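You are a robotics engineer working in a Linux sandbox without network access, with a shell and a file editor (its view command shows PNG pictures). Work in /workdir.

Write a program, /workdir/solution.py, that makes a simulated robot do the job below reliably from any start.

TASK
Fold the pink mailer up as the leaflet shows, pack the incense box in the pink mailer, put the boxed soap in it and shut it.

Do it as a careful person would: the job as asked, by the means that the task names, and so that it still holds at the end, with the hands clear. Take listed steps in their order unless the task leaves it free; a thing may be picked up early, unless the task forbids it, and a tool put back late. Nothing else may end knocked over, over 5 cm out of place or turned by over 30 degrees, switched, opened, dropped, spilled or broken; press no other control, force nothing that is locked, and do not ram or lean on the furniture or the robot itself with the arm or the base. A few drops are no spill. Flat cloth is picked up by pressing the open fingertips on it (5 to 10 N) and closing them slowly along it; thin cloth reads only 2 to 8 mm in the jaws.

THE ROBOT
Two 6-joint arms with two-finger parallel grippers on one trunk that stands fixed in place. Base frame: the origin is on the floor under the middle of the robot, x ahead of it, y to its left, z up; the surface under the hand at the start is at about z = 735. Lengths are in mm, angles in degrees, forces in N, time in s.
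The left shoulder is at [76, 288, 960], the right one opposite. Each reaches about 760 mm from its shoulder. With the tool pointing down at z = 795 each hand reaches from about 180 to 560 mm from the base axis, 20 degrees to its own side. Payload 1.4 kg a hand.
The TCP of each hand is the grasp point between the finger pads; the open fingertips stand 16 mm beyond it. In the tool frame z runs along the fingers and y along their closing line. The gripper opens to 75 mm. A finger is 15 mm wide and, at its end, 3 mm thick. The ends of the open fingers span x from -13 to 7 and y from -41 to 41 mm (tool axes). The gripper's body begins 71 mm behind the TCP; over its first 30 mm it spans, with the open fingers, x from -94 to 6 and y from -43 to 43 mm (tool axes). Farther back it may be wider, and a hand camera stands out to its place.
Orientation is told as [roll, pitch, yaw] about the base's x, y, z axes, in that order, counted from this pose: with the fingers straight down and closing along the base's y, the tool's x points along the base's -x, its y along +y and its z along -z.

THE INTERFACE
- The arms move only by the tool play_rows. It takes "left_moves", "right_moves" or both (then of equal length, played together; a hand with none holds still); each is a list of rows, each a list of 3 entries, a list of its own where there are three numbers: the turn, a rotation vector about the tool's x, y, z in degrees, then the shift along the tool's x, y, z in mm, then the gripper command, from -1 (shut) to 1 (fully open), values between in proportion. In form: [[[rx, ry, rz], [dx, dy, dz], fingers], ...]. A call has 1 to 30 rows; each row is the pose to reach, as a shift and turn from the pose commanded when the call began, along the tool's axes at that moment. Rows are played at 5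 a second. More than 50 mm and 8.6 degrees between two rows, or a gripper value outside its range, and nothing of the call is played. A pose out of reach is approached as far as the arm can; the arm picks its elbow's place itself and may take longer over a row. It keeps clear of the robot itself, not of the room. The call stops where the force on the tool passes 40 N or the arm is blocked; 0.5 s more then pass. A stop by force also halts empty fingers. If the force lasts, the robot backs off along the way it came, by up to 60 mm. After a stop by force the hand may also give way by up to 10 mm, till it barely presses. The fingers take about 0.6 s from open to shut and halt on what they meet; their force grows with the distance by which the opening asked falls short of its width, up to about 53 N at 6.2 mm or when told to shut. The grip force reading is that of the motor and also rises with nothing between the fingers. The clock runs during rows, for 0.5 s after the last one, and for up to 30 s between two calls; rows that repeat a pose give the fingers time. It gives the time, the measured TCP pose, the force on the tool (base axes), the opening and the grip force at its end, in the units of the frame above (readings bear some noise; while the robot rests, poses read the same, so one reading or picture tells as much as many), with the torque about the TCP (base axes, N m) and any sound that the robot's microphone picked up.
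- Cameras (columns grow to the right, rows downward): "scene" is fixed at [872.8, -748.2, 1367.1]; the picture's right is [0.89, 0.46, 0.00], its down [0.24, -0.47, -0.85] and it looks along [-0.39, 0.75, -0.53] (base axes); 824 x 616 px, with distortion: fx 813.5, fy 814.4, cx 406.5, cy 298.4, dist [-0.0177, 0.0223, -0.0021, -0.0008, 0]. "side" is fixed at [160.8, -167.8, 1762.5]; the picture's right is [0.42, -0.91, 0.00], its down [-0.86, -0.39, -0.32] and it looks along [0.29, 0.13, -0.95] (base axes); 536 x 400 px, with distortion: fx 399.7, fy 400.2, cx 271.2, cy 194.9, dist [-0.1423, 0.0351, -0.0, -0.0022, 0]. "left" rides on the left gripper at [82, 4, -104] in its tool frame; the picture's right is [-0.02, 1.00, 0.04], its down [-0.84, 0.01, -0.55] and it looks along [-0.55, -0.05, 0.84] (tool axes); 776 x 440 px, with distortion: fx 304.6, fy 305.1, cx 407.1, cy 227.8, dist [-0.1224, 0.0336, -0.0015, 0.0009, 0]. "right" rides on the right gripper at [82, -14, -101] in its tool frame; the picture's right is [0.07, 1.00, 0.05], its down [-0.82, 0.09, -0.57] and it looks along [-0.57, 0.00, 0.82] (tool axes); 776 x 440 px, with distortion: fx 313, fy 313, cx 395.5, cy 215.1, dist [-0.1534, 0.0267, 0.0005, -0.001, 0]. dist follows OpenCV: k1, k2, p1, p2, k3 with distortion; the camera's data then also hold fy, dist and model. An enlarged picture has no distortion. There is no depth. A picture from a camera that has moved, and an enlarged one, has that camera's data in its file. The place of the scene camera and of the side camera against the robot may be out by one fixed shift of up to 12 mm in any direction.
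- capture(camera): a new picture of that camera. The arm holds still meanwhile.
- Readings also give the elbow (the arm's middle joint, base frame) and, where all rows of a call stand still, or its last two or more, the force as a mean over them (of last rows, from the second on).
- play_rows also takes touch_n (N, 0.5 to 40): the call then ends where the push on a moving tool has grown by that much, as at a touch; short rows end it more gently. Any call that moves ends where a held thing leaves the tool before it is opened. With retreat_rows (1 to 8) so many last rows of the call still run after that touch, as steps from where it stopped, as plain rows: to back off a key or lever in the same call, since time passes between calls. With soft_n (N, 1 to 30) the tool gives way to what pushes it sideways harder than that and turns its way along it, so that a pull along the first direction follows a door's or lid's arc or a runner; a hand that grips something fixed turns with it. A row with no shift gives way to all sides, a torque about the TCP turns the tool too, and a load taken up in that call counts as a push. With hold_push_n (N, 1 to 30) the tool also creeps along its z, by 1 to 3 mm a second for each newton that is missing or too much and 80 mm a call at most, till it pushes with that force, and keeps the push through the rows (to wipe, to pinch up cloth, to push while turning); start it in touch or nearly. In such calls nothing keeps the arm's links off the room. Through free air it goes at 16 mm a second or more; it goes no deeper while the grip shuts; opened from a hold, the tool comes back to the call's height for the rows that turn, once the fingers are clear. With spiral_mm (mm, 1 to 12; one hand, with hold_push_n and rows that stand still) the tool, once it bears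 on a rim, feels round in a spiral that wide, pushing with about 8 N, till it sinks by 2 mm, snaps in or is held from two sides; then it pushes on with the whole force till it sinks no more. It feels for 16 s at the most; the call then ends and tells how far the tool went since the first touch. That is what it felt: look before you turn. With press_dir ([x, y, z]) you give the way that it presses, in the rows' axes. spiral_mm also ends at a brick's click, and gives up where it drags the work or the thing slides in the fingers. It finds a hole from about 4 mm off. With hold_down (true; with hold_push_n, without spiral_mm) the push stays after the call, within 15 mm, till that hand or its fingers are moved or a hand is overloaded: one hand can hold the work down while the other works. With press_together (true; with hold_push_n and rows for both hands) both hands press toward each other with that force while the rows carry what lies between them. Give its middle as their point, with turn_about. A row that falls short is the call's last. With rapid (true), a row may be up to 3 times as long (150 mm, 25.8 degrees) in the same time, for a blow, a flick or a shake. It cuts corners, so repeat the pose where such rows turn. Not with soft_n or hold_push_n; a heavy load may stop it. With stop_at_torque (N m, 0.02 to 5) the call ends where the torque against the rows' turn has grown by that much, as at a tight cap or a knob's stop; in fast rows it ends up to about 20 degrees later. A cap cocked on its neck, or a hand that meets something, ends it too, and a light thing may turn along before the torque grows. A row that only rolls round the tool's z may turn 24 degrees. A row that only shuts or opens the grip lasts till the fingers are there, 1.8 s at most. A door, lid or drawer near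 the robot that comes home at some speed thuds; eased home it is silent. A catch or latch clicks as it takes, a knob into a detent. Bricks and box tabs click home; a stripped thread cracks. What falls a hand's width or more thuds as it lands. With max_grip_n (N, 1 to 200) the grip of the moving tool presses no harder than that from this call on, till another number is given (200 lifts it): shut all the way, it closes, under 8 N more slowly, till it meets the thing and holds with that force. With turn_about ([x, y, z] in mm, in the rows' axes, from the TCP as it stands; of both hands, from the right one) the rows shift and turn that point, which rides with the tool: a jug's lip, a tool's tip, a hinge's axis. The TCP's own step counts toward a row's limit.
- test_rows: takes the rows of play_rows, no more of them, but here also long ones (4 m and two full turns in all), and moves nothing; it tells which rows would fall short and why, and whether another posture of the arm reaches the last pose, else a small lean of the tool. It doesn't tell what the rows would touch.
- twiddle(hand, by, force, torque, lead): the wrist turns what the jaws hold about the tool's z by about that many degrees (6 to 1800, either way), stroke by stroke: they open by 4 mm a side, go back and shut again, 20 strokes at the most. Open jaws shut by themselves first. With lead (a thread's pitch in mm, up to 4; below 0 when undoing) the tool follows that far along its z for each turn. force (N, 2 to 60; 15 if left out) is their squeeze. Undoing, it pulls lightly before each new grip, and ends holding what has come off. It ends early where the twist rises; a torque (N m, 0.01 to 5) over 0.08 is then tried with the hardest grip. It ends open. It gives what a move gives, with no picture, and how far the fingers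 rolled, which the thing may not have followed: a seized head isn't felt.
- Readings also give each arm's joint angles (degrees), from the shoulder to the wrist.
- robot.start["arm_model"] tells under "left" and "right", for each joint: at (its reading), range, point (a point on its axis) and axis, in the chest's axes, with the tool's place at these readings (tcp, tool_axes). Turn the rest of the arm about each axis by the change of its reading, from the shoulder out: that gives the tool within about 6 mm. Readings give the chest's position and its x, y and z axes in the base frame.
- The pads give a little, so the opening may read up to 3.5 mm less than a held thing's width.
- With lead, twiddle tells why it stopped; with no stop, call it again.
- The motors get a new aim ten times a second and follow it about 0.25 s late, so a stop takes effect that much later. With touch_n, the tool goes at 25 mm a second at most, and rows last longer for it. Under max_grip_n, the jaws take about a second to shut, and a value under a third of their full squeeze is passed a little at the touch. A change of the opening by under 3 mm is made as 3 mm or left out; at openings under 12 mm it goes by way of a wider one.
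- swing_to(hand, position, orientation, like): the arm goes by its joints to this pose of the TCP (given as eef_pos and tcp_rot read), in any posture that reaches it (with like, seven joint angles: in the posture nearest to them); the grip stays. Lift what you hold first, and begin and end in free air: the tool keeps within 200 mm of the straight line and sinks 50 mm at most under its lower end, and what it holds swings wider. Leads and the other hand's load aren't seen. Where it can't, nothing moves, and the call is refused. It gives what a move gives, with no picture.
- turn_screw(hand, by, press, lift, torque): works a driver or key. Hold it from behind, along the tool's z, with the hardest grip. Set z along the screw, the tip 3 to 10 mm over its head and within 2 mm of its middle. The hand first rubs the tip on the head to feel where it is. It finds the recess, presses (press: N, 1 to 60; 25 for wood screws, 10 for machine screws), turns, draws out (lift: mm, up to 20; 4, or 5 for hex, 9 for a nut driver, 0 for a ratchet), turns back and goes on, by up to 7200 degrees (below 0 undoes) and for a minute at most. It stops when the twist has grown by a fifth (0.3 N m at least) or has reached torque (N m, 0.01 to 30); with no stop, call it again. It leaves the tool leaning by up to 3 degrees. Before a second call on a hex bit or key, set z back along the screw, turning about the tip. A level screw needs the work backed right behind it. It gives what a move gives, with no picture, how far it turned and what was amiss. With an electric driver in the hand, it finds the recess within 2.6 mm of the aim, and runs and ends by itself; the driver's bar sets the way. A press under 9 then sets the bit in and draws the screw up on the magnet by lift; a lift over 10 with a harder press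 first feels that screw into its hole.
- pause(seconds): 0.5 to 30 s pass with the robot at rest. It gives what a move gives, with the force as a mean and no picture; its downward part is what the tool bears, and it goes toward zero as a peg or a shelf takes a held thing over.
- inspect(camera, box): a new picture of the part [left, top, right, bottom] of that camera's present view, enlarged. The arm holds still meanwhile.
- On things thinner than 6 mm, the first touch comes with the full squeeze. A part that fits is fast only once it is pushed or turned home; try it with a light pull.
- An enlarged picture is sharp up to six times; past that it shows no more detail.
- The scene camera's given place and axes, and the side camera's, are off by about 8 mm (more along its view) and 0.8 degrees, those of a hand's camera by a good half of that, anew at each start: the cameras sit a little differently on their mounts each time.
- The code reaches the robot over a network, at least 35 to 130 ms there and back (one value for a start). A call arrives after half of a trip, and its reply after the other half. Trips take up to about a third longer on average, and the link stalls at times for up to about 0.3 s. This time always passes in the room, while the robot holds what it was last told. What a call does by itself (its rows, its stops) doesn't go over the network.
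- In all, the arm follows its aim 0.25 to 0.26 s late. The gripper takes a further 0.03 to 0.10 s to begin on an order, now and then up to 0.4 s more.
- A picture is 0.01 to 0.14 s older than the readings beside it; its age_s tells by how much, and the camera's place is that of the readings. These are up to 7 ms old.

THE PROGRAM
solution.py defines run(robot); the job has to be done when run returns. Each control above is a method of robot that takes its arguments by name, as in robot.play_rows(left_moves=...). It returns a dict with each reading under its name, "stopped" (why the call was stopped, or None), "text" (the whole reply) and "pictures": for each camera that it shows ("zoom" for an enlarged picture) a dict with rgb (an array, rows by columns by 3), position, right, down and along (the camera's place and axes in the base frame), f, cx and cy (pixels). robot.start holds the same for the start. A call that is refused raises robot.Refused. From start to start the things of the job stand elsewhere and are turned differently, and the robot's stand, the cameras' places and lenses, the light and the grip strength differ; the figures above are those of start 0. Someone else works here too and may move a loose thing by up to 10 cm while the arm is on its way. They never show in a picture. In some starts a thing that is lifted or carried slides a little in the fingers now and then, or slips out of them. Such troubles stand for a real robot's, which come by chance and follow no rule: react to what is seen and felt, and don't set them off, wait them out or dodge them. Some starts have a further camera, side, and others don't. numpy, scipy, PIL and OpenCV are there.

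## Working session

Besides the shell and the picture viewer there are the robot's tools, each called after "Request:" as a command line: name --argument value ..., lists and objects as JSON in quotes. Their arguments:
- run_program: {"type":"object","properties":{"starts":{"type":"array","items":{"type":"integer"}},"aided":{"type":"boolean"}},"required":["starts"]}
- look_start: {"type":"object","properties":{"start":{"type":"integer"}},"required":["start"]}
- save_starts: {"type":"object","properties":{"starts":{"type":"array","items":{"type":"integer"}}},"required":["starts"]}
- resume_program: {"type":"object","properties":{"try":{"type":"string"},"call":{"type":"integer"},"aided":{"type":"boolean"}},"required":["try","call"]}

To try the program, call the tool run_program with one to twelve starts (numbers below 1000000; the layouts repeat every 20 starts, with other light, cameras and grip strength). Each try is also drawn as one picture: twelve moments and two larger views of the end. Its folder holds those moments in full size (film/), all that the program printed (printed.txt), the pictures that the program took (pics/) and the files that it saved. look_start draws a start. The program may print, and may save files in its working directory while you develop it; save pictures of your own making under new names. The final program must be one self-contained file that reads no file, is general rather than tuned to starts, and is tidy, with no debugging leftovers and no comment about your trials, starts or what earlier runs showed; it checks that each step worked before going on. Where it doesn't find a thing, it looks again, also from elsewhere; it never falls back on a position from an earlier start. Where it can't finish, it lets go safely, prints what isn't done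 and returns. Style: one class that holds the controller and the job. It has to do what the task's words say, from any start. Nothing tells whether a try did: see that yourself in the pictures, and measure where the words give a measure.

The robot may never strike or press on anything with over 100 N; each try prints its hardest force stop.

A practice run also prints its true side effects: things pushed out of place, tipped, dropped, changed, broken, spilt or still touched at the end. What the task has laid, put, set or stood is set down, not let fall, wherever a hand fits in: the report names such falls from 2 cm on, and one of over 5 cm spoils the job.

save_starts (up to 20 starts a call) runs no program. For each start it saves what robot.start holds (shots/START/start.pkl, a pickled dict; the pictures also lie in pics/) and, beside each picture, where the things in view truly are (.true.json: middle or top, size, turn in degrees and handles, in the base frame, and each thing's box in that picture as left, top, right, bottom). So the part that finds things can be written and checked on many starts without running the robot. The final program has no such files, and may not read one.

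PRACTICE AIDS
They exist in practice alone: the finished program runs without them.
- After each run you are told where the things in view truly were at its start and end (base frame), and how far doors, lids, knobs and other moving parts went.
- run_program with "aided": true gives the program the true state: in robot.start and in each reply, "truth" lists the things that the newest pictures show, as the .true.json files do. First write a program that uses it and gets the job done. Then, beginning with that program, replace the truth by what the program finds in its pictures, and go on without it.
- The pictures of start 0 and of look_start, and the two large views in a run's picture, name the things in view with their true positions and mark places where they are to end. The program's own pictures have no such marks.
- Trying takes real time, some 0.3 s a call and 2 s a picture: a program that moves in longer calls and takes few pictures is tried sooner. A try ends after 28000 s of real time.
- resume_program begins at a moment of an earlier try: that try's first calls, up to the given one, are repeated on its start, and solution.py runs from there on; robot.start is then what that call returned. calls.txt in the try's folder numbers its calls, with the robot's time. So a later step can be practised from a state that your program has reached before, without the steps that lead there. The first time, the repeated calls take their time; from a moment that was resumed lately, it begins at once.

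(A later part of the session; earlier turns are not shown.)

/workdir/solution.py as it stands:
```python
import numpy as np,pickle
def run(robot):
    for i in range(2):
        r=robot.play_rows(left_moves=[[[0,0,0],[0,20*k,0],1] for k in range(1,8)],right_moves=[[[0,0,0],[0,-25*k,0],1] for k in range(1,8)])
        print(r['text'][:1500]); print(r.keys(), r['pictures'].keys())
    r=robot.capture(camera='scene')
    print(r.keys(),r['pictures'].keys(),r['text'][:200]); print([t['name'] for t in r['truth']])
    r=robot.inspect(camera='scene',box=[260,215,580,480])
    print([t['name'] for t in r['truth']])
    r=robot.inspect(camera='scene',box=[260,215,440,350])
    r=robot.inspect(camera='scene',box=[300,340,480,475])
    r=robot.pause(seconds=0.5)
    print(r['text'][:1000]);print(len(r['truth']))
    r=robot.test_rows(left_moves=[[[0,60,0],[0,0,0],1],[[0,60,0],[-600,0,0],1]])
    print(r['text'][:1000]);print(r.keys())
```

Request:
run_program --starts '[9]' --aided true

```text
start 9: the program ran to its end; ended at 5 s after 8 calls; force stops 0; side effects: none; picture: runs/003_start9/film.png
truly, at the start (base frame, mm): pink mailer middle [397.0, 51.0, 743.0], turned -83.0 degrees; incense box middle [455.0, 391.0, 750.0], turned -89.0 degrees; pink mailer inside top [401.0, 52.0, 744.0], turned -83.0 degrees; boxed soap middle [444.0, -208.0, 751.0], turned -87.0 degrees; pink mailer left wall top middle [377.0, 210.0, 743.0], turned to 0.0 degrees (shut 90.0, open 0.0); pink mailer left outer wall middle [382.0, 175.0, 743.0], turned to -0.0 degrees (shut 90.0, open 0.0); pink mailer left inner wall middle [373.0, 244.0, 743.0], turned to 0.0 degrees (shut 90.0, open 0.0); pink mailer left back ear middle [471.0, 178.0, 743.0], turned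 to 0.0 degrees (shut 90.0, open 0.0); pink mailer left front ear middle [294.0, 155.0, 743.0], turned to -0.0 degrees (shut 90.0, open 0.0); pink mailer right front ear middle [324.0, -75.0, 743.0], turned to -0.0 degrees (shut 90.0, open 0.0); pink mailer front wall middle [308.0, 40.0, 743.0], turned to 0.0 degrees (shut 90.0, open 0.0); pink mailer right outer wall middle [413.0, -73.0, 743.0], turned to -0.0 degrees (shut 90.0, open 0.0); pink mailer back wall middle [487.0, 63.0, 743.0], turned to -0.0 degrees (shut 90.0, open 0.0); pink mailer right wall top middle [418.0, -107.0, 743.0], turned to 0.0 degrees (shut 90.0, open 0.0); pink mailer left lid wing middle [563.0, 179.0, 743.0], turned to 0.0 degrees (shut 90.0, open 0.0); pink mailer right inner wall middle [422.0, -141.0, 743.0], turned to 0.0 degrees (shut 90.0, open 0.0)
truly, at the end (base frame, mm): pink mailer middle [397.0, 51.0, 743.0], turned -83.0 degrees; incense box middle [455.0, 391.0, 750.0], turned -89.0 degrees; pink mailer inside top [401.0, 52.0, 744.0], turned -83.0 degrees; boxed soap middle [444.0, -208.0, 751.0], turned -87.0 degrees; pink mailer left inner wall middle [373.0, 244.0, 743.0], turned to 0.0 degrees (shut 90.0, open 0.0); pink mailer left wall top middle [377.0, 210.0, 743.0], turned to 0.0 degrees (shut 90.0, open 0.0); pink mailer right inner wall middle [422.0, -141.0, 743.0], turned to 0.0 degrees (shut 90.0, open 0.0); pink mailer left outer wall middle [382.0, 175.0, 743.0], turned to -0.0 degrees (shut 90.0, open 0.0); pink mailer left back ear middle [471.0, 178.0, 743.0], turned to 0.0 degrees (shut 90.0, open 0.0); pink mailer right front ear middle [324.0, -75.0, 743.0], turned to -0.0 degrees (shut 90.0, open 0.0); pink mailer right wall top middle [418.0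, -107.0, 743.0], turned to 0.0 degrees (shut 90.0, open 0.0); pink mailer left front ear middle [294.0, 155.0, 743.0], turned to -0.0 degrees (shut 90.0, open 0.0); pink mailer right outer wall middle [413.0, -73.0, 743.0], turned to -0.0 degrees (shut 90.0, open 0.0); pink mailer left lid wing middle [563.0, 179.0, 743.0], turned to 0.0 degrees (shut 90.0, open 0.0)
truly, parts that move: pink mailer left wall top turns from 90 (shut) to 0 (open) degrees: 0 at the start, 0 to 0 on the way, 0 at the end; pink mailer left outer wall turns from 90 (shut) to 0 (open) degrees: -0 at the start, -0 to -0 on the way, -0 at the end; pink mailer left inner wall turns from 90 (shut) to 0 (open) degrees: 0 at the start, 0 to 0 on the way, 0 at the end; pink mailer left back ear turns from 90 (shut) to 0 (open) degrees: 0 at the start, 0 to 0 on the way, 0 at the end; pink mailer left front ear turns from 90 (shut) to 0 (open) degrees: -0 at the start, -0 to -0 on the way, -0 at the end; pink mailer right front ear turns from 90 (shut) to 0 (open) degrees: -0 at the start, -0 to -0 on the way, -0 at the end; pink mailer front wall turns from 90 (shut) to 0 (open) degrees: 0 at the start, 0 to 0 on the way, 0 at the end; pink mailer right outer wall turns from 90 (shut) to 0 (open) degrees: -0 at the start, -0 to -0 on the way, -0 at the end
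ght joints allow a turn about the tool's z of: [150.0, -100.0]
chest position: [-0.0, -0.2, 960.0]
chest axes: [[1.0, 0.0, 0.0], [0.0, 1.0, 0.0], [0.0, 0.0, 1.0]]
dict_keys(['stopped', 'text', 't', 'left_eef_pos', 'left_tcp_rot', 'left_force', 'left_wrist_torque', 'left_grip_width', 'left_gripper_force', 'left_joint angles', 'left_elbow', 'right_eef_pos', 'right_tcp_rot', 'right_force', 'right_wrist_torque', 'right_grip_width', 'right_gripper_force', 'right_joint angles', 'right_elbow', "left joints allow a turn about the tool's z of", "right joints allow a turn about the tool's z of", 'chest position', 'chest axes', 'truth', 'pictures']) dict_keys([])
dict_keys(['stopped', 'text', 'taken', 'truth', 'pictures']) dict_keys(['scene']) taken
['pink mailer', 'incense box', 'pink mailer inside', 'boxed soap', 'pink mailer left inner wall', 'pink mailer left wall top', 'pink mailer right inner wall', 'pink mailer left outer wall', 'pink mailer left back ear', 'pink mailer right front ear', 'pink mailer right wall top', 'pink mailer left front ear', 'pink mailer right outer wall', 'pink mailer left lid wing']
['pink mailer', 'incense box', 'pink mailer inside', 'boxed soap', 'pink mailer left inner wall', 'pink mailer left wall top', 'pink mailer right inner wall', 'pink mailer left outer wall', 'pink mailer left back ear', 'pink mailer right front ear', 'pink mailer right wall top', 'pink mailer left front ear', 'pink mailer right outer wall', 'pink mailer left lid wing']
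t: 5.3
left_eef_pos: [379.7, 480.2, 956.6]
left_tcp_rot: [1.3, -0.4, 0.0]
left_force: [-1.5, -0.1, -0.5]
left_mean force: [-0.83, -0.6, -0.25]
left_wrist_torque: [0.02, -0.01, 0.03]
left_grip_width: 75.0
left_gripper_force: 0.0
left_joint angles: [-25.9, 29.5, 0.0, 72.6, 77.0, 91.0, -25.9]
left_elbow: [195.1, 365.9, 1190.0]
right_eef_pos: [271.2, -388.6, 972.0]
right_tcp_rot: [0.3, -0.5, 0.0]
right_force: [0.2, -0.4, 0.3]
right_mean force: [-0.4, 0.24, -0.45]
right_wrist_torque: [-0.02, 0.03, 0.0]
right_grip_width: 75.0
right_gripper_force: 0.2
right_joint angles: [-19.5, -0.8, 0.0, 107.1, 73.3, 89.5, -19.4]
right_elbow: [75.1, -305.0, 1224.0]
chest position: [-0.0, -0.2, 960.0]
chest axes: [[1.0, 0.0, 0.0], [0.0, 1.0, 0.0], [0.0, 0.0, 1.0]]
14
left hand would fall short: row 1, 2 (row 1: joint 4 at its end (1 is at the shoulder); short by 1.0 mm and 52.0 degrees; no clear posture reaches the last pose from here)
dict_keys(['stopped', 'text', 'left hand would fall short', 'truth', 'pictures'])
```

```bash
cd /workdir; mkdir -p dev; cat > dev/cam.py <<'E'
import json,numpy as np,cv2
def load(path):
    c=json.load(open(path.replace('.png','.json')));c['rgb']=cv2.imread(path)[:,:,::-1].copy();return c
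def proj(c,P):
    P=np.asarray(P,float)-np.array(c['position'])
    x=P@np.array(c['right']);y=P@np.array(c['down']);z=P@np.array(c['along'])
    x=x/z;y=y/z
    if 'dist' in c:
        k1,k2,p1,p2,k3=c['dist'];r=x*x+y*y;k=1+k1*r+k2*r*r+k3*r**3
        x,y=x*k+2*p1*x*y+p2*(r+2*x*x),y*k+p1*(r+2*y*y)+2*p2*x*y
    return np.stack([c['f']*x+c['cx'],c.get('fy',c['f'])*y+c['cy']],-1)
E
ls runs/003_start9/pics; cat > /tmp/a.py <<'E'
import sys;sys.path.insert(0,'/workdir/dev')
from cam import *
import glob
f=sorted(glob.glob('runs/003_start9/pics/*zoom.png'))[0]
c=load(f)
a=np.radians(-83);R=np.array([[np.cos(a),-np.sin(a),0],[np.sin(a),np.cos(a),0],[0,0,1]])
S=3
u,v=np.meshgrid(np.arange(-250*S,250*S)/S,np.arange(320*S,-150*S,-1)/S)
P=np.stack([u,v,0*u],-1)@R.T+[397,51,743.5]
m=proj(c,P).astype(np.float32)
im=cv2.remap(c['rgb'],m[...,0],m[...,1],cv2.INTER_CUBIC)
im=np.clip(im*1.9,0,255).astype(np.uint8)
cv2.imwrite('/tmp/a.jpg',im[:,:,::-1])
E
python3 /tmp/a.py
```

```text
000_left.json
000_left.png
000_right.json
000_right.png
000_scene.json
000_scene.png
000_side.json
000_side.png
003_scene.json
003_scene.png
004_zoom.json
004_zoom.png
005_zoom.json
005_zoom.png
006_zoom.json
006_zoom.png
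```

View /tmp/a.jpg

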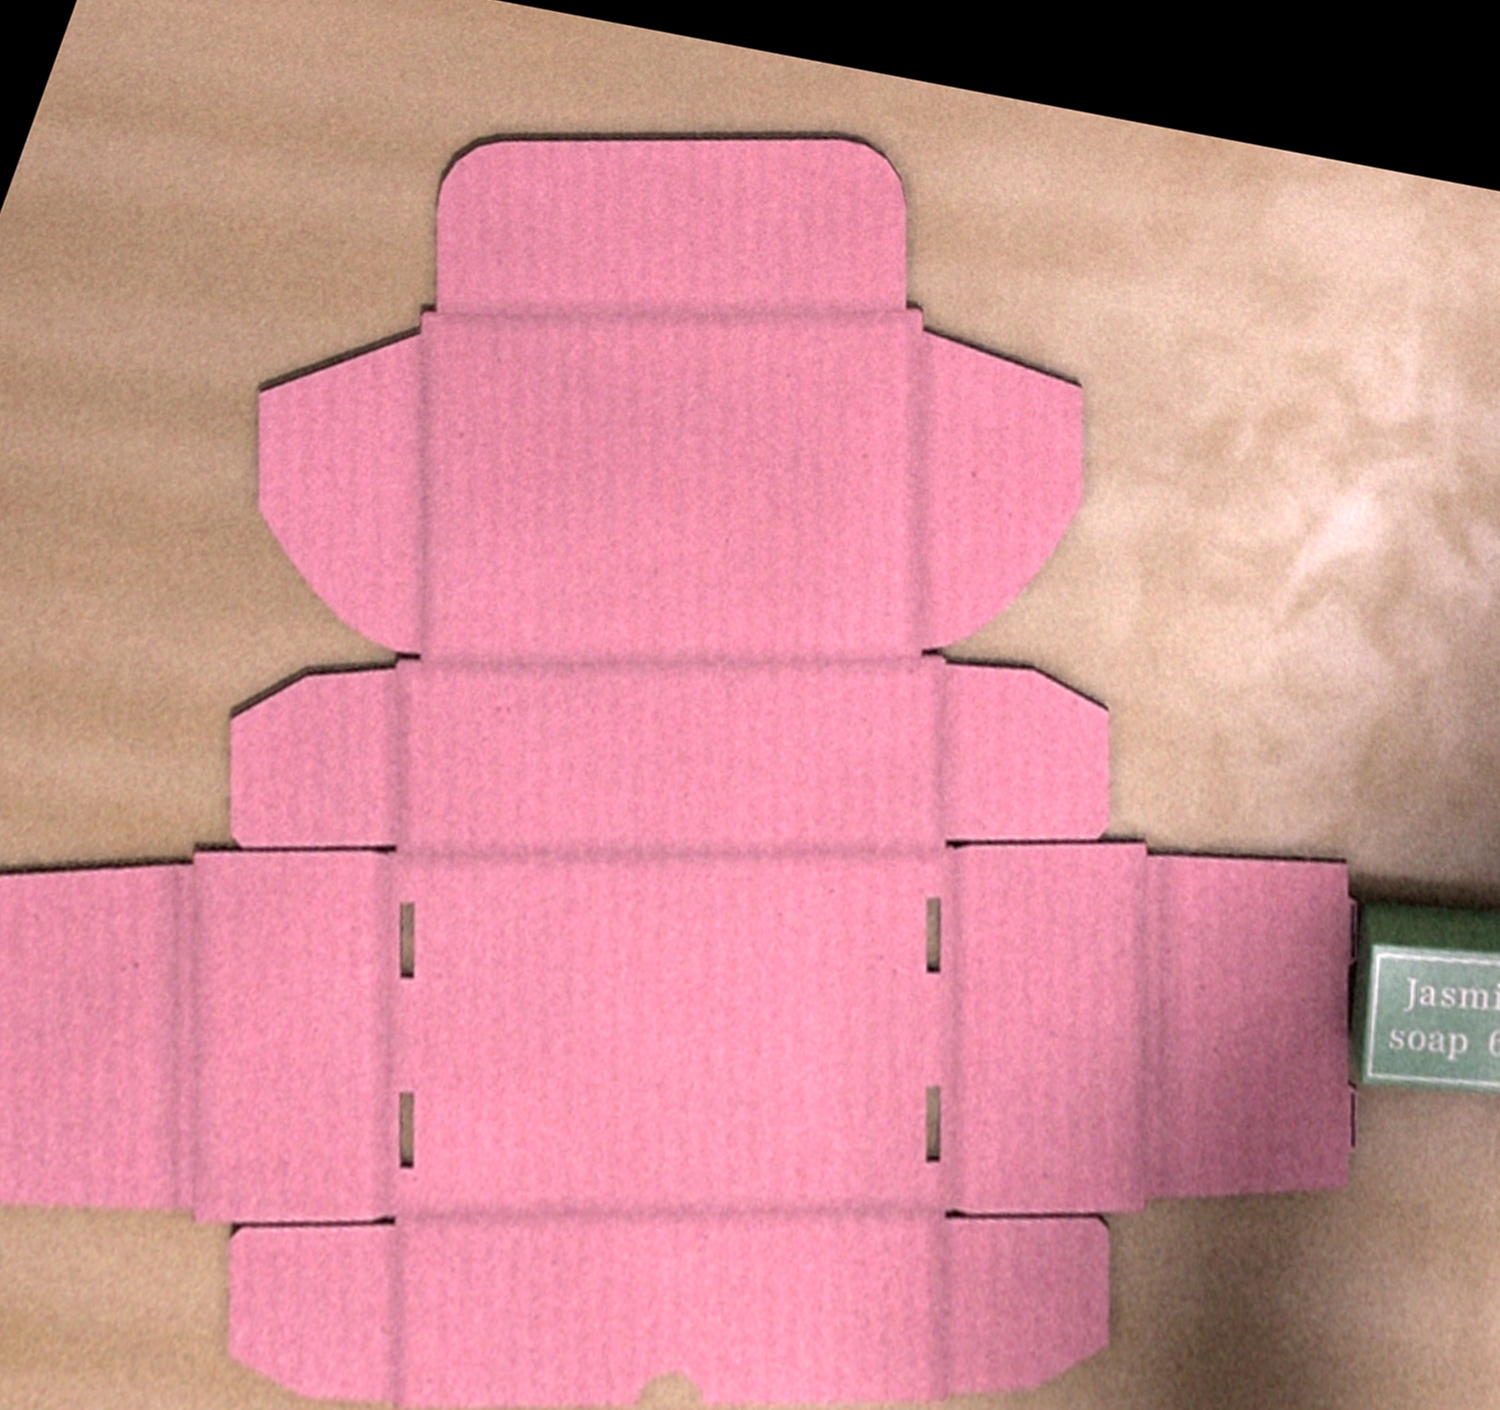

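```bash
cd /workdir
cat > dev/base0.py <<'E'
import numpy as np, pickle, time
from scipy.spatial.transform import Rotation as Rot
R0=np.diag([-1.,1,-1])
def rpy(a): return Rot.from_euler('xyz',a,degrees=True).as_matrix()@R0
def rv(v): return Rot.from_rotvec(np.asarray(v,float),degrees=True).as_matrix()
def vec(R): return Rot.from_matrix(R).as_rotvec(degrees=True)
np.set_printoptions(precision=1,suppress=True,linewidth=200)
H=('left','right')
class C:
    def __init__(s,robot):
        s.robot=robot;s.r=robot.start
        s.p={h:np.array(s.r[h+'_eef_pos']) for h in H};s.R={h:R0.copy() for h in H};s.g={h:1. for h in H}
        s.log=[]
    def go(s,h,p=None,R=None,g=None,step=30,**kw):
        p=s.p[h] if p is None else np.array(p,float);R=s.R[h] if R is None else R
        if g is not None: s.g[h]=g
        d=s.R[h].T@(p-s.p[h]);w=vec(s.R[h].T@R)
        n=min(30,int(max(np.linalg.norm(d)/step,np.linalg.norm(w)/8))+1)
        rows=[[(w*k/n).tolist(),(d*k/n).tolist(),s.g[h]] for k in range(1,n+1)]
        s.r=s.robot.play_rows(**{h+'_moves':rows},**kw)
        s.p[h]=p;s.R[h]=R
        print(h,p,'err',np.array(s.r[h+'_eef_pos'])-p,vec(rpy(s.r[h+'_tcp_rot'])@R.T),'q',s.r[h+'_joint angles'],'F',s.r[h+'_force'],s.r['stopped'])
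    def snap(s,cam):
        r=s.robot.capture(camera=cam)
        s.log.append(dict(cam=cam,pic=r['pictures'][cam],r={k:v for k,v in s.r.items() if k!='pictures'},p=dict(s.p),R=dict(s.R)))
E
cat dev/base0.py > solution.py; cat >> solution.py <<'E'
def run(robot):
    c=C(robot);t0=time.time()
    m=[t for t in robot.start['truth'] if t['name']=='pink mailer'][0]
    o=np.array(m['centre'])
    c.go('left',[300,330,960],R0);c.go('right',[300,-330,960],R0)
    c.snap('scene');c.snap('side')
    rng=np.random.default_rng(1)
    for h,sg in (('left',1),('right',-1)):
        for i in range(22):
            yaw=-sg*[0,0,0,30,60,90,120,120,90,90,60,60,30,30,0,0,-30,-60,-60,-30,0,0][i]
            tilt=rng.uniform(-22,22,2)*(i>2)
            p=o+[rng.uniform(-80,40),sg*rng.uniform(-40,120),rng.uniform(60,130)]
            c.go(h,p,rv([tilt[0],tilt[1]-8*(i>2),0])@rpy([0,0,yaw]),g=1 if i<20 else (0 if i==20 else -1))
            c.r=robot.pause(seconds=0.5)
            c.snap(h)
        c.go(h,[300,sg*330,960],R0)
    pickle.dump(dict(log=c.log,start={k:v for k,v in robot.start.items() if k!='pictures'}),open('log.pkl','wb'))
    print(time.time()-t0)
E
```

```text
(no output)
```

Request:
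run_program --starts '[11,5,14]' --aided true

```text
start 11: the program ran to its end; ended at 125 s after 138 calls; force stops 0; side effects: none; picture: runs/004_start11/film.png
truly, at the start (base frame, mm): pink mailer middle [444.0, -37.0, 737.0], turned -83.0 degrees; incense box middle [446.0, 297.0, 744.0], turned -85.0 degrees; pink mailer inside top [448.0, -37.0, 738.0], turned -83.0 degrees; boxed soap middle [520.0, -335.0, 745.0], turned -106.0 degrees; pink mailer left front ear middle [342.0, 68.0, 737.0], turned to -0.0 degrees (shut 90.0, open 0.0); pink mailer left wall top middle [425.0, 122.0, 737.0], turned to 0.0 degrees (shut 90.0, open 0.0); pink mailer left outer wall middle [429.0, 87.0, 737.0], turned to -0.0 degrees (shut 90.0, open 0.0); pink mailer left inner wall middle [421.0, 156.0, 737.0], turned to 0.0 degrees (shut 90.0, open 0.0); pink mailer front wall middle [354.0, -48.0, 737.0], turned to 0.0 degrees (shut 90.0, open 0.0); pink mailer left back ear middle [519.0, 88.0, 737.0], turned to 0.0 degrees (shut 90.0, open 0.0); pink mailer back wall middle [534.0, -27.0, 737.0], turned to -0.0 degrees (shut 90.0, open 0.0); pink mailer right front ear middle [368.0, -163.0, 737.0], turned to -0.0 degrees (shut 90.0, open 0.0); pink mailer left lid wing middle [610.0, 88.0, 737.0], turned to 0.0 degrees (shut 90.0, open 0.0); pink mailer right outer wall middle [458.0, -161.0, 737.0], turned to -0.0 degrees (shut 90.0, open 0.0); teal pyjama shorts middle [508.0, 82.0, 636.0], its own corners (two of the hem, then the upper outer ends) [[243.0, 377.0, 639.0], [299.0, -256.0, 639.0], [766.0, -95.0, 640.0], [731.0, 297.0, 644.0]], the middle of its top edge [749.0, 103.0, 635.0], 100% lying open; pressing board middle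 [510.0, 82.0, 630.0], turned -85.0 degrees
truly, at the end (base frame, mm): pink mailer middle [444.0, -37.0, 737.0], turned -83.0 degrees; incense box middle [446.0, 297.0, 744.0], turned -85.0 degrees; pink mailer inside top [448.0, -37.0, 738.0], turned -83.0 degrees; boxed soap middle [520.0, -335.0, 745.0], turned -106.0 degrees; pink mailer right front ear middle [368.0, -163.0, 737.0], turned to -0.0 degrees (shut 90.0, open 0.0); pink mailer right inner wall middle [466.0, -230.0, 737.0], turned to 0.0 degrees (shut 90.0, open 0.0); pink mailer right wall top middle [462.0, -196.0, 737.0], turned to 0.0 degrees (shut 90.0, open 0.0); pink mailer left inner wall middle [421.0, 156.0, 737.0], turned to 0.0 degrees (shut 90.0, open 0.0); pink mailer right outer wall middle [458.0, -161.0, 737.0], turned to -0.0 degrees (shut 90.0, open 0.0); pink mailer left wall top middle [425.0, 122.0, 737.0], turned to 0.0 degrees (shut 90.0, open 0.0); pink mailer front wall middle [354.0, -48.0, 737.0], turned to 0.0 degrees (shut 90.0, open 0.0); pink mailer left front ear middle [342.0, 68.0, 737.0], turned to -0.0 degrees (shut 90.0, open 0.0); pink mailer left outer wall middle [429.0, 87.0, 737.0], turned to -0.0 degrees (shut 90.0, open 0.0); pink mailer right back ear middle [546.0, -142.0, 737.0], turned to 0.0 degrees (shut 90.0, open 0.0); pink mailer left back ear middle [519.0, 88.0, 737.0], turned to 0.0 degrees (shut 90.0, open 0.0); pink mailer back wall middle [534.0, -27.0, 737.0], turned to -0.0 degrees (shut 90.0, open 0.0)
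truly, parts that move: pink mailer left front ear turns from 90 (shut) to 0 (open) degrees: -0 at the start, -0 to -0 on the way, -0 at the end; pink mailer left wall top turns from 90 (shut) to 0 (open) degrees: 0 at the start, 0 to 0 on the way, 0 at the end; pink mailer left outer wall turns from 90 (shut) to 0 (open) degrees: -0 at the start, -0 to -0 on the way, -0 at the end; pink mailer left inner wall turns from 90 (shut) to 0 (open) degrees: 0 at the start, 0 to 0 on the way, 0 at the end; pink mailer front wall turns from 90 (shut) to 0 (open) degrees: 0 at the start, 0 to 0 on the way, 0 at the end; pink mailer left back ear turns from 90 (shut) to 0 (open) degrees: 0 at the start, 0 to 0 on the way, 0 at the end; pink mailer back wall turns from 90 (shut) to 0 (open) degrees: -0 at the start, -0 to -0 on the way, -0 at the end; pink mailer right front ear turns from 90 (shut) to 0 (open) degrees: -0 at the start, -0 to -0 on the way, -0 at the end
2, -1.9, -0.9] None
right [ 474.1 -107.3  832. ] err [ -0.7  -4.  -12.1] [-1.5  0.7 -0.5] q [26.7, 44.7, 0.0, 78.4, 49.6, 82.6, -62.3] F [2.3, 2.5, -0.6] None
right [389.5 -18.2 832.4] err [-0.6 -2.1 -9.3] [-0.6  0.6 -0.3] q [52.3, 56.2, 0.0, 64.0, 70.7, 107.9, -65.8] F [-2.1, -1.6, 0.1] None
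right [456.3 -81.1 807.4] err [ -1.9  -5.8 -12.7] [-1.5  0.8 -0.4] q [34.0, 34.6, 0.0, 107.1, 18.7, 90.0, -85.7] F [1.9, 1.2, -0.2] None
right [ 399.4 -132.5  805.7] err [ -0.4  -4.9 -10.1] [-1.5  0.9  0.1] q [26.3, 24.0, 0.0, 121.3, 15.8, 78.3, -61.9] F [-0.5, 0.6, -0.5] None
right [411.1 -34.1 855.9] err [-1.1 -3.  -9.1] [-0.9  0.4 -0.2] q [44.1, 29.4, 0.0, 101.3, 27.3, 97.9, -47.4] F [-0.4, -2.3, -0.5] None
right [ 439.  -108.   833.5] err [-1.  -1.9 -5.8] [-0.8 -0.5  0.7] q [29.4, 67.4, 0.0, 38.3, 87.9, 89.0, -31.3] F [-3.2, -2.8, -0.3] None
right [476.9 -29.2 866.2] err [-3.  -2.1 -9.3] [-0.4 -0.1  0.4] q [39.7, 66.8, 0.0, 31.1, 77.8, 104.8, -21.3] F [-4.8, -2.3, 0.4] None
right [441.  -58.  823.7] err [ -2.   -3.5 -12.5] [-1.4 -0.   0.7] q [31.6, 40.1, 0.0, 89.0, 33.5, 88.6, 0.9] F [2.7, 2.0, -1.2] None
right [ 423.2 -152.5  817. ] err [-2.2 -0.6 -9. ] [-0.4  0.5  0.4] q [28.3, 24.7, 0.0, 118.7, 10.8, 103.3, -5.2] F [1.2, 0.8, -1.6] None
right [ 389.1 -141.8  798.2] err [-1.3 -4.5 -8. ] [-1.1 -0.5  0.4] q [20.2, 29.1, 0.0, 113.8, 23.4, 84.6, 20.3] F [-1.7, -0.4, 0.3] None
right [ 395.5 -132.8  839.4] err [-0.9 -3.4 -7.8] [-0.6 -0.3  0.4] q [24.5, 54.1, 0.0, 64.1, 78.0, 92.8, 24.6] F [-2.1, -1.8, -0.7] None
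right [ 407.5 -118.7  798.9] err [ -1.   -2.8 -11.5] [-1.   0.1  0.4] q [17.7, 38.6, 0.0, 100.7, 34.8, 78.8, 47.9] F [2.3, 0.7, -0.4] None
right [421.2 -17.4 812.6] err [-1.6 -2.3 -7.9] [-0.5 -0.5  0.6] q [36.4, 39.3, 0.0, 92.5, 38.3, 100.6, 94.8] F [2.2, 2.1, -0.6] None
right [459.  -93.8 857.3] err [ -2.2  -2.7 -14. ] [-1.4  0.1 -0. ] q [22.9, 33.6, 0.0, 93.0, 41.1, 93.6, 82.4] F [-0.9, 0.2, 0.0] None
right [ 398.5 -122.2  814.6] err [ 0.3 -2.6 -6.1] [-0.9 -0.5  0.2] q [19.1, 33.4, 0.0, 102.9, 36.8, 82.5, 49.2] F [-2.2, -0.2, 0.0] None
right [ 428.8 -120.8  834. ] err [-4.6 -1.9 -9.6] [ 2.3 -2.5 -3.2] q [26.5, 65.5, 0.0, 43.8, 87.6, 99.1, 31.2] F [-0.5, -0.2, 0.4] None
right [ 386.4 -105.   836.9] err [ -4.   -1.2 -14.7] [ 2.1 -1.9 -2.7] q [32.4, 16.9, 0.0, 126.7, 7.2, 101.3, 32.6] F [1.5, 1.5, -0.1] None
right [ 300. -330.  960.] err [-21.3  -1.2 -25.1] [ 1.7 -2.  -3. ] q [-8.5, -2.3, 0.0, 116.9, 63.6, 88.1, -5.5] F [0.8, 0.2, -0.2] None
140.91046452522278

start 5: the program ran to its end; ended at 130 s after 138 calls; force stops 0; side effects: none; picture: runs/004_start5/film.png
truly, at the start (base frame, mm): pink mailer middle [347.0, -70.0, 733.0], turned -97.0 degrees; incense box middle [369.0, 258.0, 741.0], turned -89.0 degrees; pink mailer inside top [351.0, -71.0, 735.0], turned -97.0 degrees; boxed soap middle [347.0, -376.0, 742.0], turned -104.0 degrees; pink mailer left front ear middle [272.0, 56.0, 733.0], turned to -0.0 degrees (shut 90.0, open 0.0); pink mailer front wall middle [257.0, -60.0, 733.0], turned to 0.0 degrees (shut 90.0, open 0.0); pink mailer left outer wall middle [361.0, 54.0, 733.0], turned to -0.0 degrees (shut 90.0, open 0.0); pink mailer left wall top middle [365.0, 89.0, 733.0], turned to 0.0 degrees (shut 90.0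, open 0.0); pink mailer left inner wall middle [369.0, 123.0, 733.0], turned to 0.0 degrees (shut 90.0, open 0.0); pink mailer right front ear middle [245.0, -175.0, 733.0], turned to -0.0 degrees (shut 90.0, open 0.0); pink mailer right outer wall middle [332.0, -194.0, 733.0], turned to -0.0 degrees (shut 90.0, open 0.0); pink mailer right wall top middle [328.0, -229.0, 733.0], turned to 0.0 degrees (shut 90.0, open 0.0); pink mailer right inner wall middle [324.0, -263.0, 733.0], turned to 0.0 degrees (shut 90.0, open 0.0); pink mailer left back ear middle [449.0, 35.0, 733.0], turned to 0.0 degrees (shut 90.0, open 0.0); pink mailer right back ear middle [422.0, -196.0, 733.0], turned to 0.0 degrees (shut 90.0, open 0.0); pink mailer back wall middle [437.0, -81.0, 733.0], turned to -0.0 degrees (shut 90.0, open 0.0)
truly, at the end (base frame, mm): pink mailer middle [347.0, -70.0, 733.0], turned -97.0 degrees; incense box middle [369.0, 258.0, 741.0], turned -89.0 degrees; pink mailer inside top [351.0, -71.0, 735.0], turned -97.0 degrees; boxed soap middle [347.0, -376.0, 742.0], turned -104.0 degrees; pink mailer right inner wall middle [324.0, -263.0, 733.0], turned to 0.0 degrees (shut 90.0, open 0.0); pink mailer right wall top middle [328.0, -229.0, 733.0], turned to 0.0 degrees (shut 90.0, open 0.0); pink mailer right outer wall middle [332.0, -194.0, 733.0], turned to -0.0 degrees (shut 90.0, open 0.0); pink mailer right front ear middle [245.0, -175.0, 733.0], turned to -0.0 degrees (shut 90.0, open 0.0); pink mailer right back ear middle [422.0, -196.0, 733.0], turned to 0.0 degrees (shut 90.0, open 0.0); pink mailer left inner wall middle [369.0, 123.0, 733.0], turned to 0.0 degrees (shut 90.0, open 0.0); pink mailer right lid wing middle [513.0, -196.0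, 733.0], turned to 0.0 degrees (shut 90.0, open 0.0); pink mailer left wall top middle [365.0, 89.0, 733.0], turned to 0.0 degrees (shut 90.0, open 0.0); pink mailer front wall middle [257.0, -60.0, 733.0], turned to 0.0 degrees (shut 90.0, open 0.0); pink mailer back wall middle [437.0, -81.0, 733.0], turned to -0.0 degrees (shut 90.0, open 0.0); pink mailer left outer wall middle [361.0, 54.0, 733.0], turned to -0.0 degrees (shut 90.0, open 0.0); pink mailer left front ear middle [272.0, 56.0, 733.0], turned to -0.0 degrees (shut 90.0, open 0.0)
truly, parts that move: pink mailer left front ear turns from 90 (shut) to 0 (open) degrees: -0 at the start, -0 to -0 on the way, -0 at the end; pink mailer front wall turns from 90 (shut) to 0 (open) degrees: 0 at the start, 0 to 0 on the way, 0 at the end; pink mailer left outer wall turns from 90 (shut) to 0 (open) degrees: -0 at the start, -0 to -0 on the way, -0 at the end; pink mailer left wall top turns from 90 (shut) to 0 (open) degrees: 0 at the start, 0 to 0 on the way, 0 at the end; pink mailer left inner wall turns from 90 (shut) to 0 (open) degrees: 0 at the start, 0 to 0 on the way, 0 at the end; pink mailer right front ear turns from 90 (shut) to 0 (open) degrees: -0 at the start, -0 to -0 on the way, -0 at the end; pink mailer right outer wall turns from 90 (shut) to 0 (open) degrees: -0 at the start, -0 to -0 on the way, -0 at the end; pink mailer right wall top turns from 90 (shut) to 0 (open) degrees: 0 at the start, 0 to 0 on the way, 0 at the end
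52.7, 99.6, -27.9] F [-0.8, -1.6, -0.1] None
right [ 377.1 -140.3  828. ] err [-0.6 -0.5 -1.7] [-0.5  0.4 -0.3] q [29.2, 23.4, 0.0, 111.7, 36.5, 82.2, -59.9] F [0.8, 0.5, 0.6] None
right [292.5 -51.2 828.4] err [ 0.3  0.7 -0.1] [0.6 0.  0.1] q [60.8, 37.8, 0.0, 96.0, 58.0, 106.1, -57.6] F [0.6, 0.3, -0.8] None
right [ 359.3 -114.1  803.4] err [-0.4  0.4 -0.1] [-0.1  0.4 -0.5] q [39.6, 17.1, 0.0, 133.0, 9.2, 91.2, -80.2] F [0.4, 1.1, -0.6] None
right [ 302.4 -165.5  801.7] err [-0.5  0.4 -1. ] [-0.3  0.1  0. ] q [30.1, 4.5, 0.0, 146.7, 7.8, 78.9, -57.9] F [1.2, 0.2, -0.4] None
right [314.1 -67.1 851.9] err [ 0.3 -1.9  0.7] [0.2 0.5 0. ] q [51.8, 11.5, 0.0, 125.3, 21.7, 100.0, -40.1] F [-2.3, -2.2, 0.9] None
right [ 342.  -141.   829.5] err [-0.6 -0.5  0.9] [ 0.  -0.2  0.3] q [31.8, 39.5, 0.0, 89.5, 64.3, 87.5, -28.8] F [-2.2, -1.1, 0.2] None
right [379.9 -62.2 862.2] err [-1.3 -0.3  0.8] [ 0.3  0.5 -0.1] q [44.3, 37.9, 0.0, 82.3, 56.8, 104.2, -16.0] F [-1.8, -4.0, 0.3] None
right [344.  -91.  819.7] err [-0.3 -0.2 -1.6] [-0.4  0.4  0.1] q [35.2, 21.3, 0.0, 117.8, 23.4, 89.0, 5.3] F [1.0, 0.2, -0.8] None
right [ 326.2 -185.5  813. ] err [-1.6  2.1 -0.8] [ 0.   0.4 -0.1] q [32.4, 6.2, 0.0, 142.7, 6.1, 104.8, -0.8] F [1.8, 0.5, -0.4] None
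right [ 292.1 -174.8  794.2] err [-0.8  1.   0.7] [-0.1 -0.  -0.1] q [21.1, 11.1, 0.0, 139.3, 15.7, 83.9, 22.0] F [-0.7, 0.3, 0.2] None
right [ 298.5 -165.8  835.4] err [-1.6 -0.7  2.3] [ 0.4  0.2 -0.3] q [25.9, 31.8, 0.0, 102.1, 62.4, 91.1, 26.3] F [-2.1, -1.2, -0.3] None
right [ 310.5 -151.7  794.9] err [-1.7  0.3 -1.2] [-0.2  0.5  0.2] q [17.5, 20.7, 0.0, 129.2, 24.4, 77.8, 48.0] F [-1.3, -0.2, 0.5] None
right [324.2 -50.4 808.6] err [ 0.6 -0.8  0.9] [ 0.4 -0.1 -0.1] q [41.3, 21.6, 0.0, 120.0, 29.3, 100.5, 100.7] F [-1.8, -1.9, 1.5] None
right [ 362.  -126.8  853.3] err [ 0.3  1.3 -3.1] [-0.1  0.3 -0.5] q [24.2, 13.5, 0.0, 121.0, 32.9, 92.9, 84.4] F [0.4, 0.1, -0.6] None
right [ 301.5 -155.2  810.6] err [-0.   1.7  1.3] [-0.2 -0.1 -0.5] q [19.5, 15.0, 0.0, 130.5, 27.8, 81.8, 50.5] F [0.1, 0.1, -0.3] None
right [ 331.8 -153.8  830. ] err [ 0.3  0.1 -0.3] [ 0.5  0.2 -0.7] q [29.1, 43.0, 0.0, 86.5, 70.7, 99.4, 31.4] F [-2.9, -1.2, -0.4] None
right [ 289.4 -138.   832.9] err [ 1.6  0.3 -0.5] [ 0.1  0.5 -0.2] q [37.5, -1.5, 0.0, 144.0, 11.7, 102.7, 34.9] F [2.2, 2.0, -0.2] None
right [ 300. -330.  960.] err [-2.2 -0.3  0.2] [ 0.2 -0.1 -0.2] q [-6.3, 2.6, 0.0, 106.4, 70.9, 89.8, -6.1] F [-2.0, 0.8, -1.1] None
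144.91849374771118

start 14: the program ran to its end; ended at 125 s after 138 calls; force stops 0; side effects: none; picture: runs/004_start14/film.png
truly, at the start (base frame, mm): pink mailer middle [419.0, -46.0, 745.0], turned -113.0 degrees; incense box middle [421.0, 310.0, 753.0], turned -90.0 degrees; pink mailer inside top [422.0, -47.0, 747.0], turned -113.0 degrees; boxed soap middle [439.0, -341.0, 754.0], turned -99.0 degrees; pink mailer left front ear middle [383.0, 96.0, 745.0], turned to -0.0 degrees (shut 90.0, open 0.0); pink mailer front wall middle [336.0, -10.0, 745.0], turned to 0.0 degrees (shut 90.0, open 0.0); pink mailer left outer wall middle [468.0, 69.0, 745.0], turned to -0.0 degrees (shut 90.0, open 0.0); pink mailer left wall top middle [482.0, 101.0, 745.0], turned to 0.0 degrees (shut 90.0, open 0.0); pink mailer left inner wall middle [496.0, 133.0, 745.0], turned to 0.0 degrees (shut 90.0, open 0.0); pink mailer right front ear middle [291.0, -117.0, 745.0], turned to -0.0 degrees (shut 90.0, open 0.0); pink mailer left back ear middle [547.0, 26.0, 745.0], turned to 0.0 degrees (shut 90.0, open 0.0); pink mailer back wall middle [502.0, -82.0, 745.0], turned to -0.0 degrees (shut 90.0, open 0.0); pink mailer right outer wall middle [369.0, -160.0, 745.0], turned to -0.0 degrees (shut 90.0, open 0.0); pressing board middle [466.0, 69.0, 638.0], turned -89.0 degrees; pink mailer right wall top middle [355.0, -192.0, 745.0], turned to 0.0 degrees (shut 90.0, open 0.0); pink mailer right back ear middle [454.0, -188.0, 745.0], turned to 0.0 degrees (shut 90.0, open 0.0)
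truly, at the end (base frame, mm): pink mailer middle [419.0, -46.0, 745.0], turned -113.0 degrees; incense box middle [421.0, 310.0, 753.0], turned -90.0 degrees; pink mailer inside top [422.0, -47.0, 747.0], turned -113.0 degrees; boxed soap middle [439.0, -341.0, 754.0], turned -99.0 degrees; pink mailer right inner wall middle [342.0, -224.0, 745.0], turned to 0.0 degrees (shut 90.0, open 0.0); pink mailer right wall top middle [355.0, -192.0, 745.0], turned to 0.0 degrees (shut 90.0, open 0.0); pink mailer right outer wall middle [369.0, -160.0, 745.0], turned to -0.0 degrees (shut 90.0, open 0.0); pink mailer right back ear middle [454.0, -188.0, 745.0], turned to 0.0 degrees (shut 90.0, open 0.0); pink mailer right front ear middle [291.0, -117.0, 745.0], turned to -0.0 degrees (shut 90.0, open 0.0); pink mailer right lid wing middle [542.0, -214.0, 745.0], turned to 0.0 degrees (shut 90.0, open 0.0); pink mailer left front ear middle [383.0, 96.0, 745.0], turned to -0.0 degrees (shut 90.0, open 0.0); pink mailer left inner wall middle [496.0, 133.0, 745.0], turned to 0.0 degrees (shut 90.0, open 0.0); pink mailer left wall top middle [482.0, 101.0, 745.0], turned to 0.0 degrees (shut 90.0, open 0.0); pink mailer back wall middle [502.0, -82.0, 745.0], turned to -0.0 degrees (shut 90.0, open 0.0); pink mailer front wall middle [336.0, -10.0, 745.0], turned to 0.0 degrees (shut 90.0, open 0.0); pink mailer left outer wall middle [468.0, 69.0, 745.0], turned to -0.0 degrees (shut 90.0, open 0.0)
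truly, parts that move: pink mailer left front ear turns from 90 (shut) to 0 (open) degrees: -0 at the start, -0 to -0 on the way, -0 at the end; pink mailer front wall turns from 90 (shut) to 0 (open) degrees: 0 at the start, 0 to 0 on the way, 0 at the end; pink mailer left outer wall turns from 90 (shut) to 0 (open) degrees: -0 at the start, -0 to -0 on the way, -0 at the end; pink mailer left wall top turns from 90 (shut) to 0 (open) degrees: 0 at the start, 0 to 0 on the way, 0 at the end; pink mailer left inner wall turns from 90 (shut) to 0 (open) degrees: 0 at the start, 0 to 0 on the way, 0 at the end; pink mailer right front ear turns from 90 (shut) to 0 (open) degrees: -0 at the start, -0 to -0 on the way, -0 at the end; pink mailer left back ear turns from 90 (shut) to 0 (open) degrees: 0 at the start, 0 to 0 on the way, 0 at the end; pink mailer back wall turns from 90 (shut) to 0 (open) degrees: -0 at the start, -0 to -0 on the way, -0 at the end
.9] F [-2.8, -2.3, -0.5] None
right [ 449.1 -116.3  840. ] err [ -0.4  -3.7 -11.4] [-1.7  0.7 -0.3] q [27.2, 38.3, 0.0, 87.3, 47.1, 82.8, -62.0] F [0.3, -0.5, -0.5] None
right [364.5 -27.2 840.4] err [ 0.6 -2.  -8. ] [-0.8 -0.1 -0.1] q [54.3, 50.1, 0.0, 73.5, 67.7, 108.2, -63.9] F [-2.0, -3.2, 0.5] None
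right [431.3 -90.1 815.4] err [-0.6 -4.5 -9.7] [-1.5  0.4 -0.1] q [35.2, 28.8, 0.0, 114.0, 17.3, 90.6, -85.0] F [2.8, 1.5, -0.5] None
right [ 374.4 -141.5  813.7] err [-1.2 -4.1 -8.8] [-1.7  0.4  0.3] q [27.2, 17.8, 0.0, 128.0, 14.9, 78.8, -61.4] F [-1.2, 0.4, -0.6] None
right [386.1 -43.1 863.9] err [ 1.5 -3.3 -7.3] [-0.6 -0.1 -0.1] q [45.5, 23.8, 0.0, 107.6, 26.3, 98.5, -46.3] F [-1.3, -2.2, 0.1] None
right [ 414.  -117.   841.5] err [ 2.8 -3.9 -6.8] [-1.2 -0.4  0.2] q [29.5, 58.2, 0.0, 54.8, 80.9, 89.2, -30.6] F [-3.5, -2.3, -0.8] None
right [451.9 -38.2 874.2] err [-0.1 -4.  -6.9] [-0.9  0.2 -0.2] q [40.5, 56.9, 0.0, 47.9, 71.8, 105.1, -20.0] F [4.1, 3.0, 0.4] None
right [416.  -67.  831.7] err [ -0.9  -4.1 -10.5] [-1.6  0.8  0.3] q [32.1, 34.7, 0.0, 95.7, 33.0, 88.8, 1.9] F [0.7, 1.6, 0.1] None
right [ 398.2 -161.5  825. ] err [-1.7 -3.2 -6.9] [-1.1  0.9  0. ] q [28.8, 19.0, 0.0, 124.2, 11.8, 103.9, -4.7] F [2.5, 1.5, -0.9] None
right [ 364.1 -150.8  806.2] err [-0.1 -4.  -5.6] [-1.4 -0.1  0.4] q [20.3, 23.6, 0.0, 119.5, 23.6, 84.7, 20.4] F [0.0, 0.0, -1.0] None
right [ 370.5 -141.8  847.4] err [ 1.3 -3.7 -6.6] [-0.7  0.2 -0.2] q [24.5, 47.7, 0.0, 74.0, 75.1, 92.5, 25.1] F [-3.1, -1.2, -0.5] None
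right [ 382.5 -127.7  806.9] err [ -1.4  -3.7 -10.5] [-1.6  0.4  0.2] q [17.6, 33.0, 0.0, 107.9, 33.8, 79.2, 48.0] F [1.7, 1.1, -1.2] None
right [396.2 -26.4 820.6] err [ 1.4 -4.4 -8.3] [-0.9 -0.  -0.1] q [37.0, 34.3, 0.0, 99.0, 37.7, 100.8, 96.1] F [1.5, 0.5, -0.5] None
right [ 434.  -102.8  865.3] err [ -2.9  -2.3 -12.3] [-1.5  0.4 -0.1] q [23.3, 27.6, 0.0, 100.1, 40.3, 93.8, 82.9] F [3.8, 1.3, -0.9] None
right [ 373.5 -131.2  822.6] err [-0.3 -4.1 -6.1] [-1.  -0.2 -0.4] q [18.9, 27.6, 0.0, 110.2, 35.7, 82.6, 49.6] F [1.5, -0.1, -0.2] None
right [ 403.8 -129.8  842. ] err [ 2.6 -2.7 -8.9] [-0.4 -0.9 -0.4] q [27.4, 61.2, 0.0, 51.4, 86.7, 101.3, 30.0] F [-3.5, -2.4, -0.2] None
right [ 361.4 -114.   844.9] err [-0.1 -3.3 -8.8] [-1.3  0.9 -0.1] q [33.1, 12.6, 0.0, 126.9, 15.0, 101.7, 30.4] F [1.6, 0.8, -0.1] None
right [ 300. -330.  960.] err [ 1.1 -1.7 -4.7] [-1.1 -0.1 -0.1] q [-5.7, 3.3, 0.0, 106.8, 69.7, 91.1, -5.6] F [1.0, 0.2, -0.5] None
143.98350358009338
```

```bash
cd /workdir; ls runs runs/*start11; cut -c1-170 runs/*start11/printed.txt | head -26; tail -n1 runs/*start11/printed.txt
```

```text
runs:
002_start7
003_start9
004_start11
004_start14
004_start5

runs/004_start11:
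calls.txt
film
film.png
log.pkl
pics
printed.txt
solution.py
left [300. 330. 960.] err [ 2.8  1.9 -3.4] [ 0.3 -0.2 -0.1] q [-6.1, 3.6, 0.0, 106.2, 69.9, 90.3, -6.2] F [0.9, -0.3, -0.1] None
right [ 300. -330.  960.] err [-1.4  1.4 -2.8] [-0.7  0.7 -0.1] q [-5.3, 3.5, 0.0, 106.3, 70.9, 90.8, -5.2] F [0.7, -0.5, 0.4] None
left [381.3  74.8 818.8] err [-0.1  1.2  2.3] [-0.4 -0.1 -0.2] q [31.4, 41.4, 0.0, 85.0, 53.4, 89.7, 31.2] F [-1.9, 1.3, 0.9] None
left [413.1  10.9 798.9] err [1.2 0.2 2.7] [-0.6 -0.2 -0.2] q [35.8, 58.1, 0.0, 58.8, 62.5, 89.6, 35.6] F [-4.1, 1.6, 0.8] None
left [403.6  49.1 818.2] err [-0.4 -2.5 -1.5] [-0.2  0.3  0. ] q [33.1, 49.8, 0.0, 70.9, 59.4, 89.6, 33.0] F [1.9, -2.0, 0.6] None
left [412.4 -44.4 815.4] err [-0.2 -1.8  2.5] [-0.6  0.2  0.1] q [48.4, 48.8, 0.0, 72.9, 40.1, 105.8, 16.1] F [-0.7, 3.0, -0.7] None
left [422.2  79.9 864.3] err [-0.8 -3.1 -3.1] [-0.5  0.1 -0. ] q [41.1, 40.6, 0.0, 79.3, 53.5, 109.5, -19.9] F [-1.2, 0.3, 0.1] None
left [397.2 -51.3 864.9] err [ 2.2 19.7 -2.1] [-1.  -2.4  3.9] q [51.5, 70.4, 0.0, 23.2, 88.8, 102.0, -34.1] F [1.2, 0.0, 0.5] None
left [438.8  47.3 839.9] err [-5.7 20.6 -3.8] [-1.1 -2.1  3.3] q [44.4, 31.6, 0.0, 105.9, 23.3, 109.3, -75.3] F [1.4, -0.8, -1.1] None
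left [427.4  -3.5 801.4] err [ 1.4 19.2  0.4] [-1.6 -2.5  3.6] q [53.5, 55.3, 0.0, 76.8, 45.2, 124.9, -62.9] F [-1.1, 3.3, 0.2] None
left [435.2 -35.4 855.8] err [ -2.9  30.  -16.2] [  5.1 -12.2  -7.4] q [47.3, 74.6, 0.0, 20.9, 89.1, 102.0, -48.6] F [0.4, -0.2, 0.7] None
left [454.4 -53.3 854.4] err [ -9.5  33.4 -24.3] [  5.6 -10.7  -6.8] q [48.9, 56.3, 0.0, 59.2, 55.4, 106.7, -49.7] F [1.7, -1.4, -0.2] None
left [387.   51.4 810.4] err [ 17.   40.1 -18.5] [  5.3 -11.6  -7.5] q [40.2, 49.3, 0.0, 81.0, 51.9, 105.3, -26.0] F [2.1, -2.1, -1.8] None
left [467.4  63.2 830. ] err [12.1 25.   2.5] [  4.8 -12.7  -7. ] q [26.5, 49.3, 0.0, 66.9, 55.2, 79.4, -41.4] F [-3.9, 0.9, -0.4] None
left [441.5  38.2 855.5] err [ 5.  30.5 -9.9] [  5.1 -11.4  -6.9] q [36.9, 24.6, 0.0, 114.2, 2.6, 104.5, -7.7] F [2.5, -0.5, 0.6] None
left [440.7  51.8 864.5] err [ 5.5 29.  -5.5] [  5.  -12.5  -7. ] q [34.2, 25.3, 0.0, 105.6, 17.9, 100.3, -7.9] F [-0.5, -0.5, 0.0] None
left [471.4  -9.4 838.3] err [ 1.8 27.6 -4.1] [  5.1 -12.4  -7.1] q [32.2, 44.3, 0.0, 77.4, 35.5, 89.7, 23.0] F [-2.8, 0.9, -0.4] None
left [474.3  55.3 859. ] err [ 6.6 26.6 -2.1] [  5.2 -12.   -6.8] q [22.1, 44.4, 0.0, 71.8, 48.5, 78.5, 14.6] F [-1.1, -0.7, -0.4] None
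left [456.2 -43.1 855.2] err [ -4.1  30.4 -12. ] [  4.7 -12.2  -7.2] q [43.6, 43.1, 0.0, 78.4, 39.2, 118.0, 61.4] F [-2.0, 1.6, 0.0] None
left [383.7 -17.  819.2] err [  7.4  41.2 -25.1] [  5.2 -11.9  -7.2] q [30.1, 38.7, 0.0, 99.9, 31.6, 79.7, 82.1] F [1.4, -1.5, 0.1] None
left [411.6 -76.1 815.4] err [  2.5  38.  -22.3] [  4.7 -12.   -6.8] q [49.9, 42.5, 0.0, 94.1, 26.1, 122.7, 97.8] F [-1.1, 2.7, 0.5] None
left [440.  -16.1 847.8] err [  0.   30.3 -16.9] [  5.1 -11.5  -6.8] q [39.8, 31.3, 0.0, 104.6, 13.0, 110.3, 55.6] F [-0.5, 0.6, -0.6] None
left [468.1  24.1 853.7] err [ 1.8 25.3 -3.5] [  4.5 -12.2  -6.9] q [36.5, 46.2, 0.0, 70.0, 49.1, 111.5, 27.0] F [-1.5, 1.4, -0.6] None
left [387.6  82.4 814. ] err [ 19.4  39.5 -18.3] [  5.1 -11.8  -6.7] q [27.2, 31.0, 0.0, 108.7, 23.4, 94.8, 18.7] F [2.2, -1.4, -0.2] None
left [300. 330. 960.] err [ 19.   36.3 -13.1] [  5.  -11.6  -6.8] q [-10.2, -3.1, 0.0, 114.5, 56.1, 92.1, -17.3] F [0.3, -0.7, 0.1] None
right [ 394.9 -119.1  845.9] err [-2.9 -4.6 -6.7] [-0.7  1.  -0.4] q [25.2, 38.3, 0.0, 85.9, 57.0, 90.2, 25.5] F [-2.4, -1.3, 0.3] None
140.91046452522278
```

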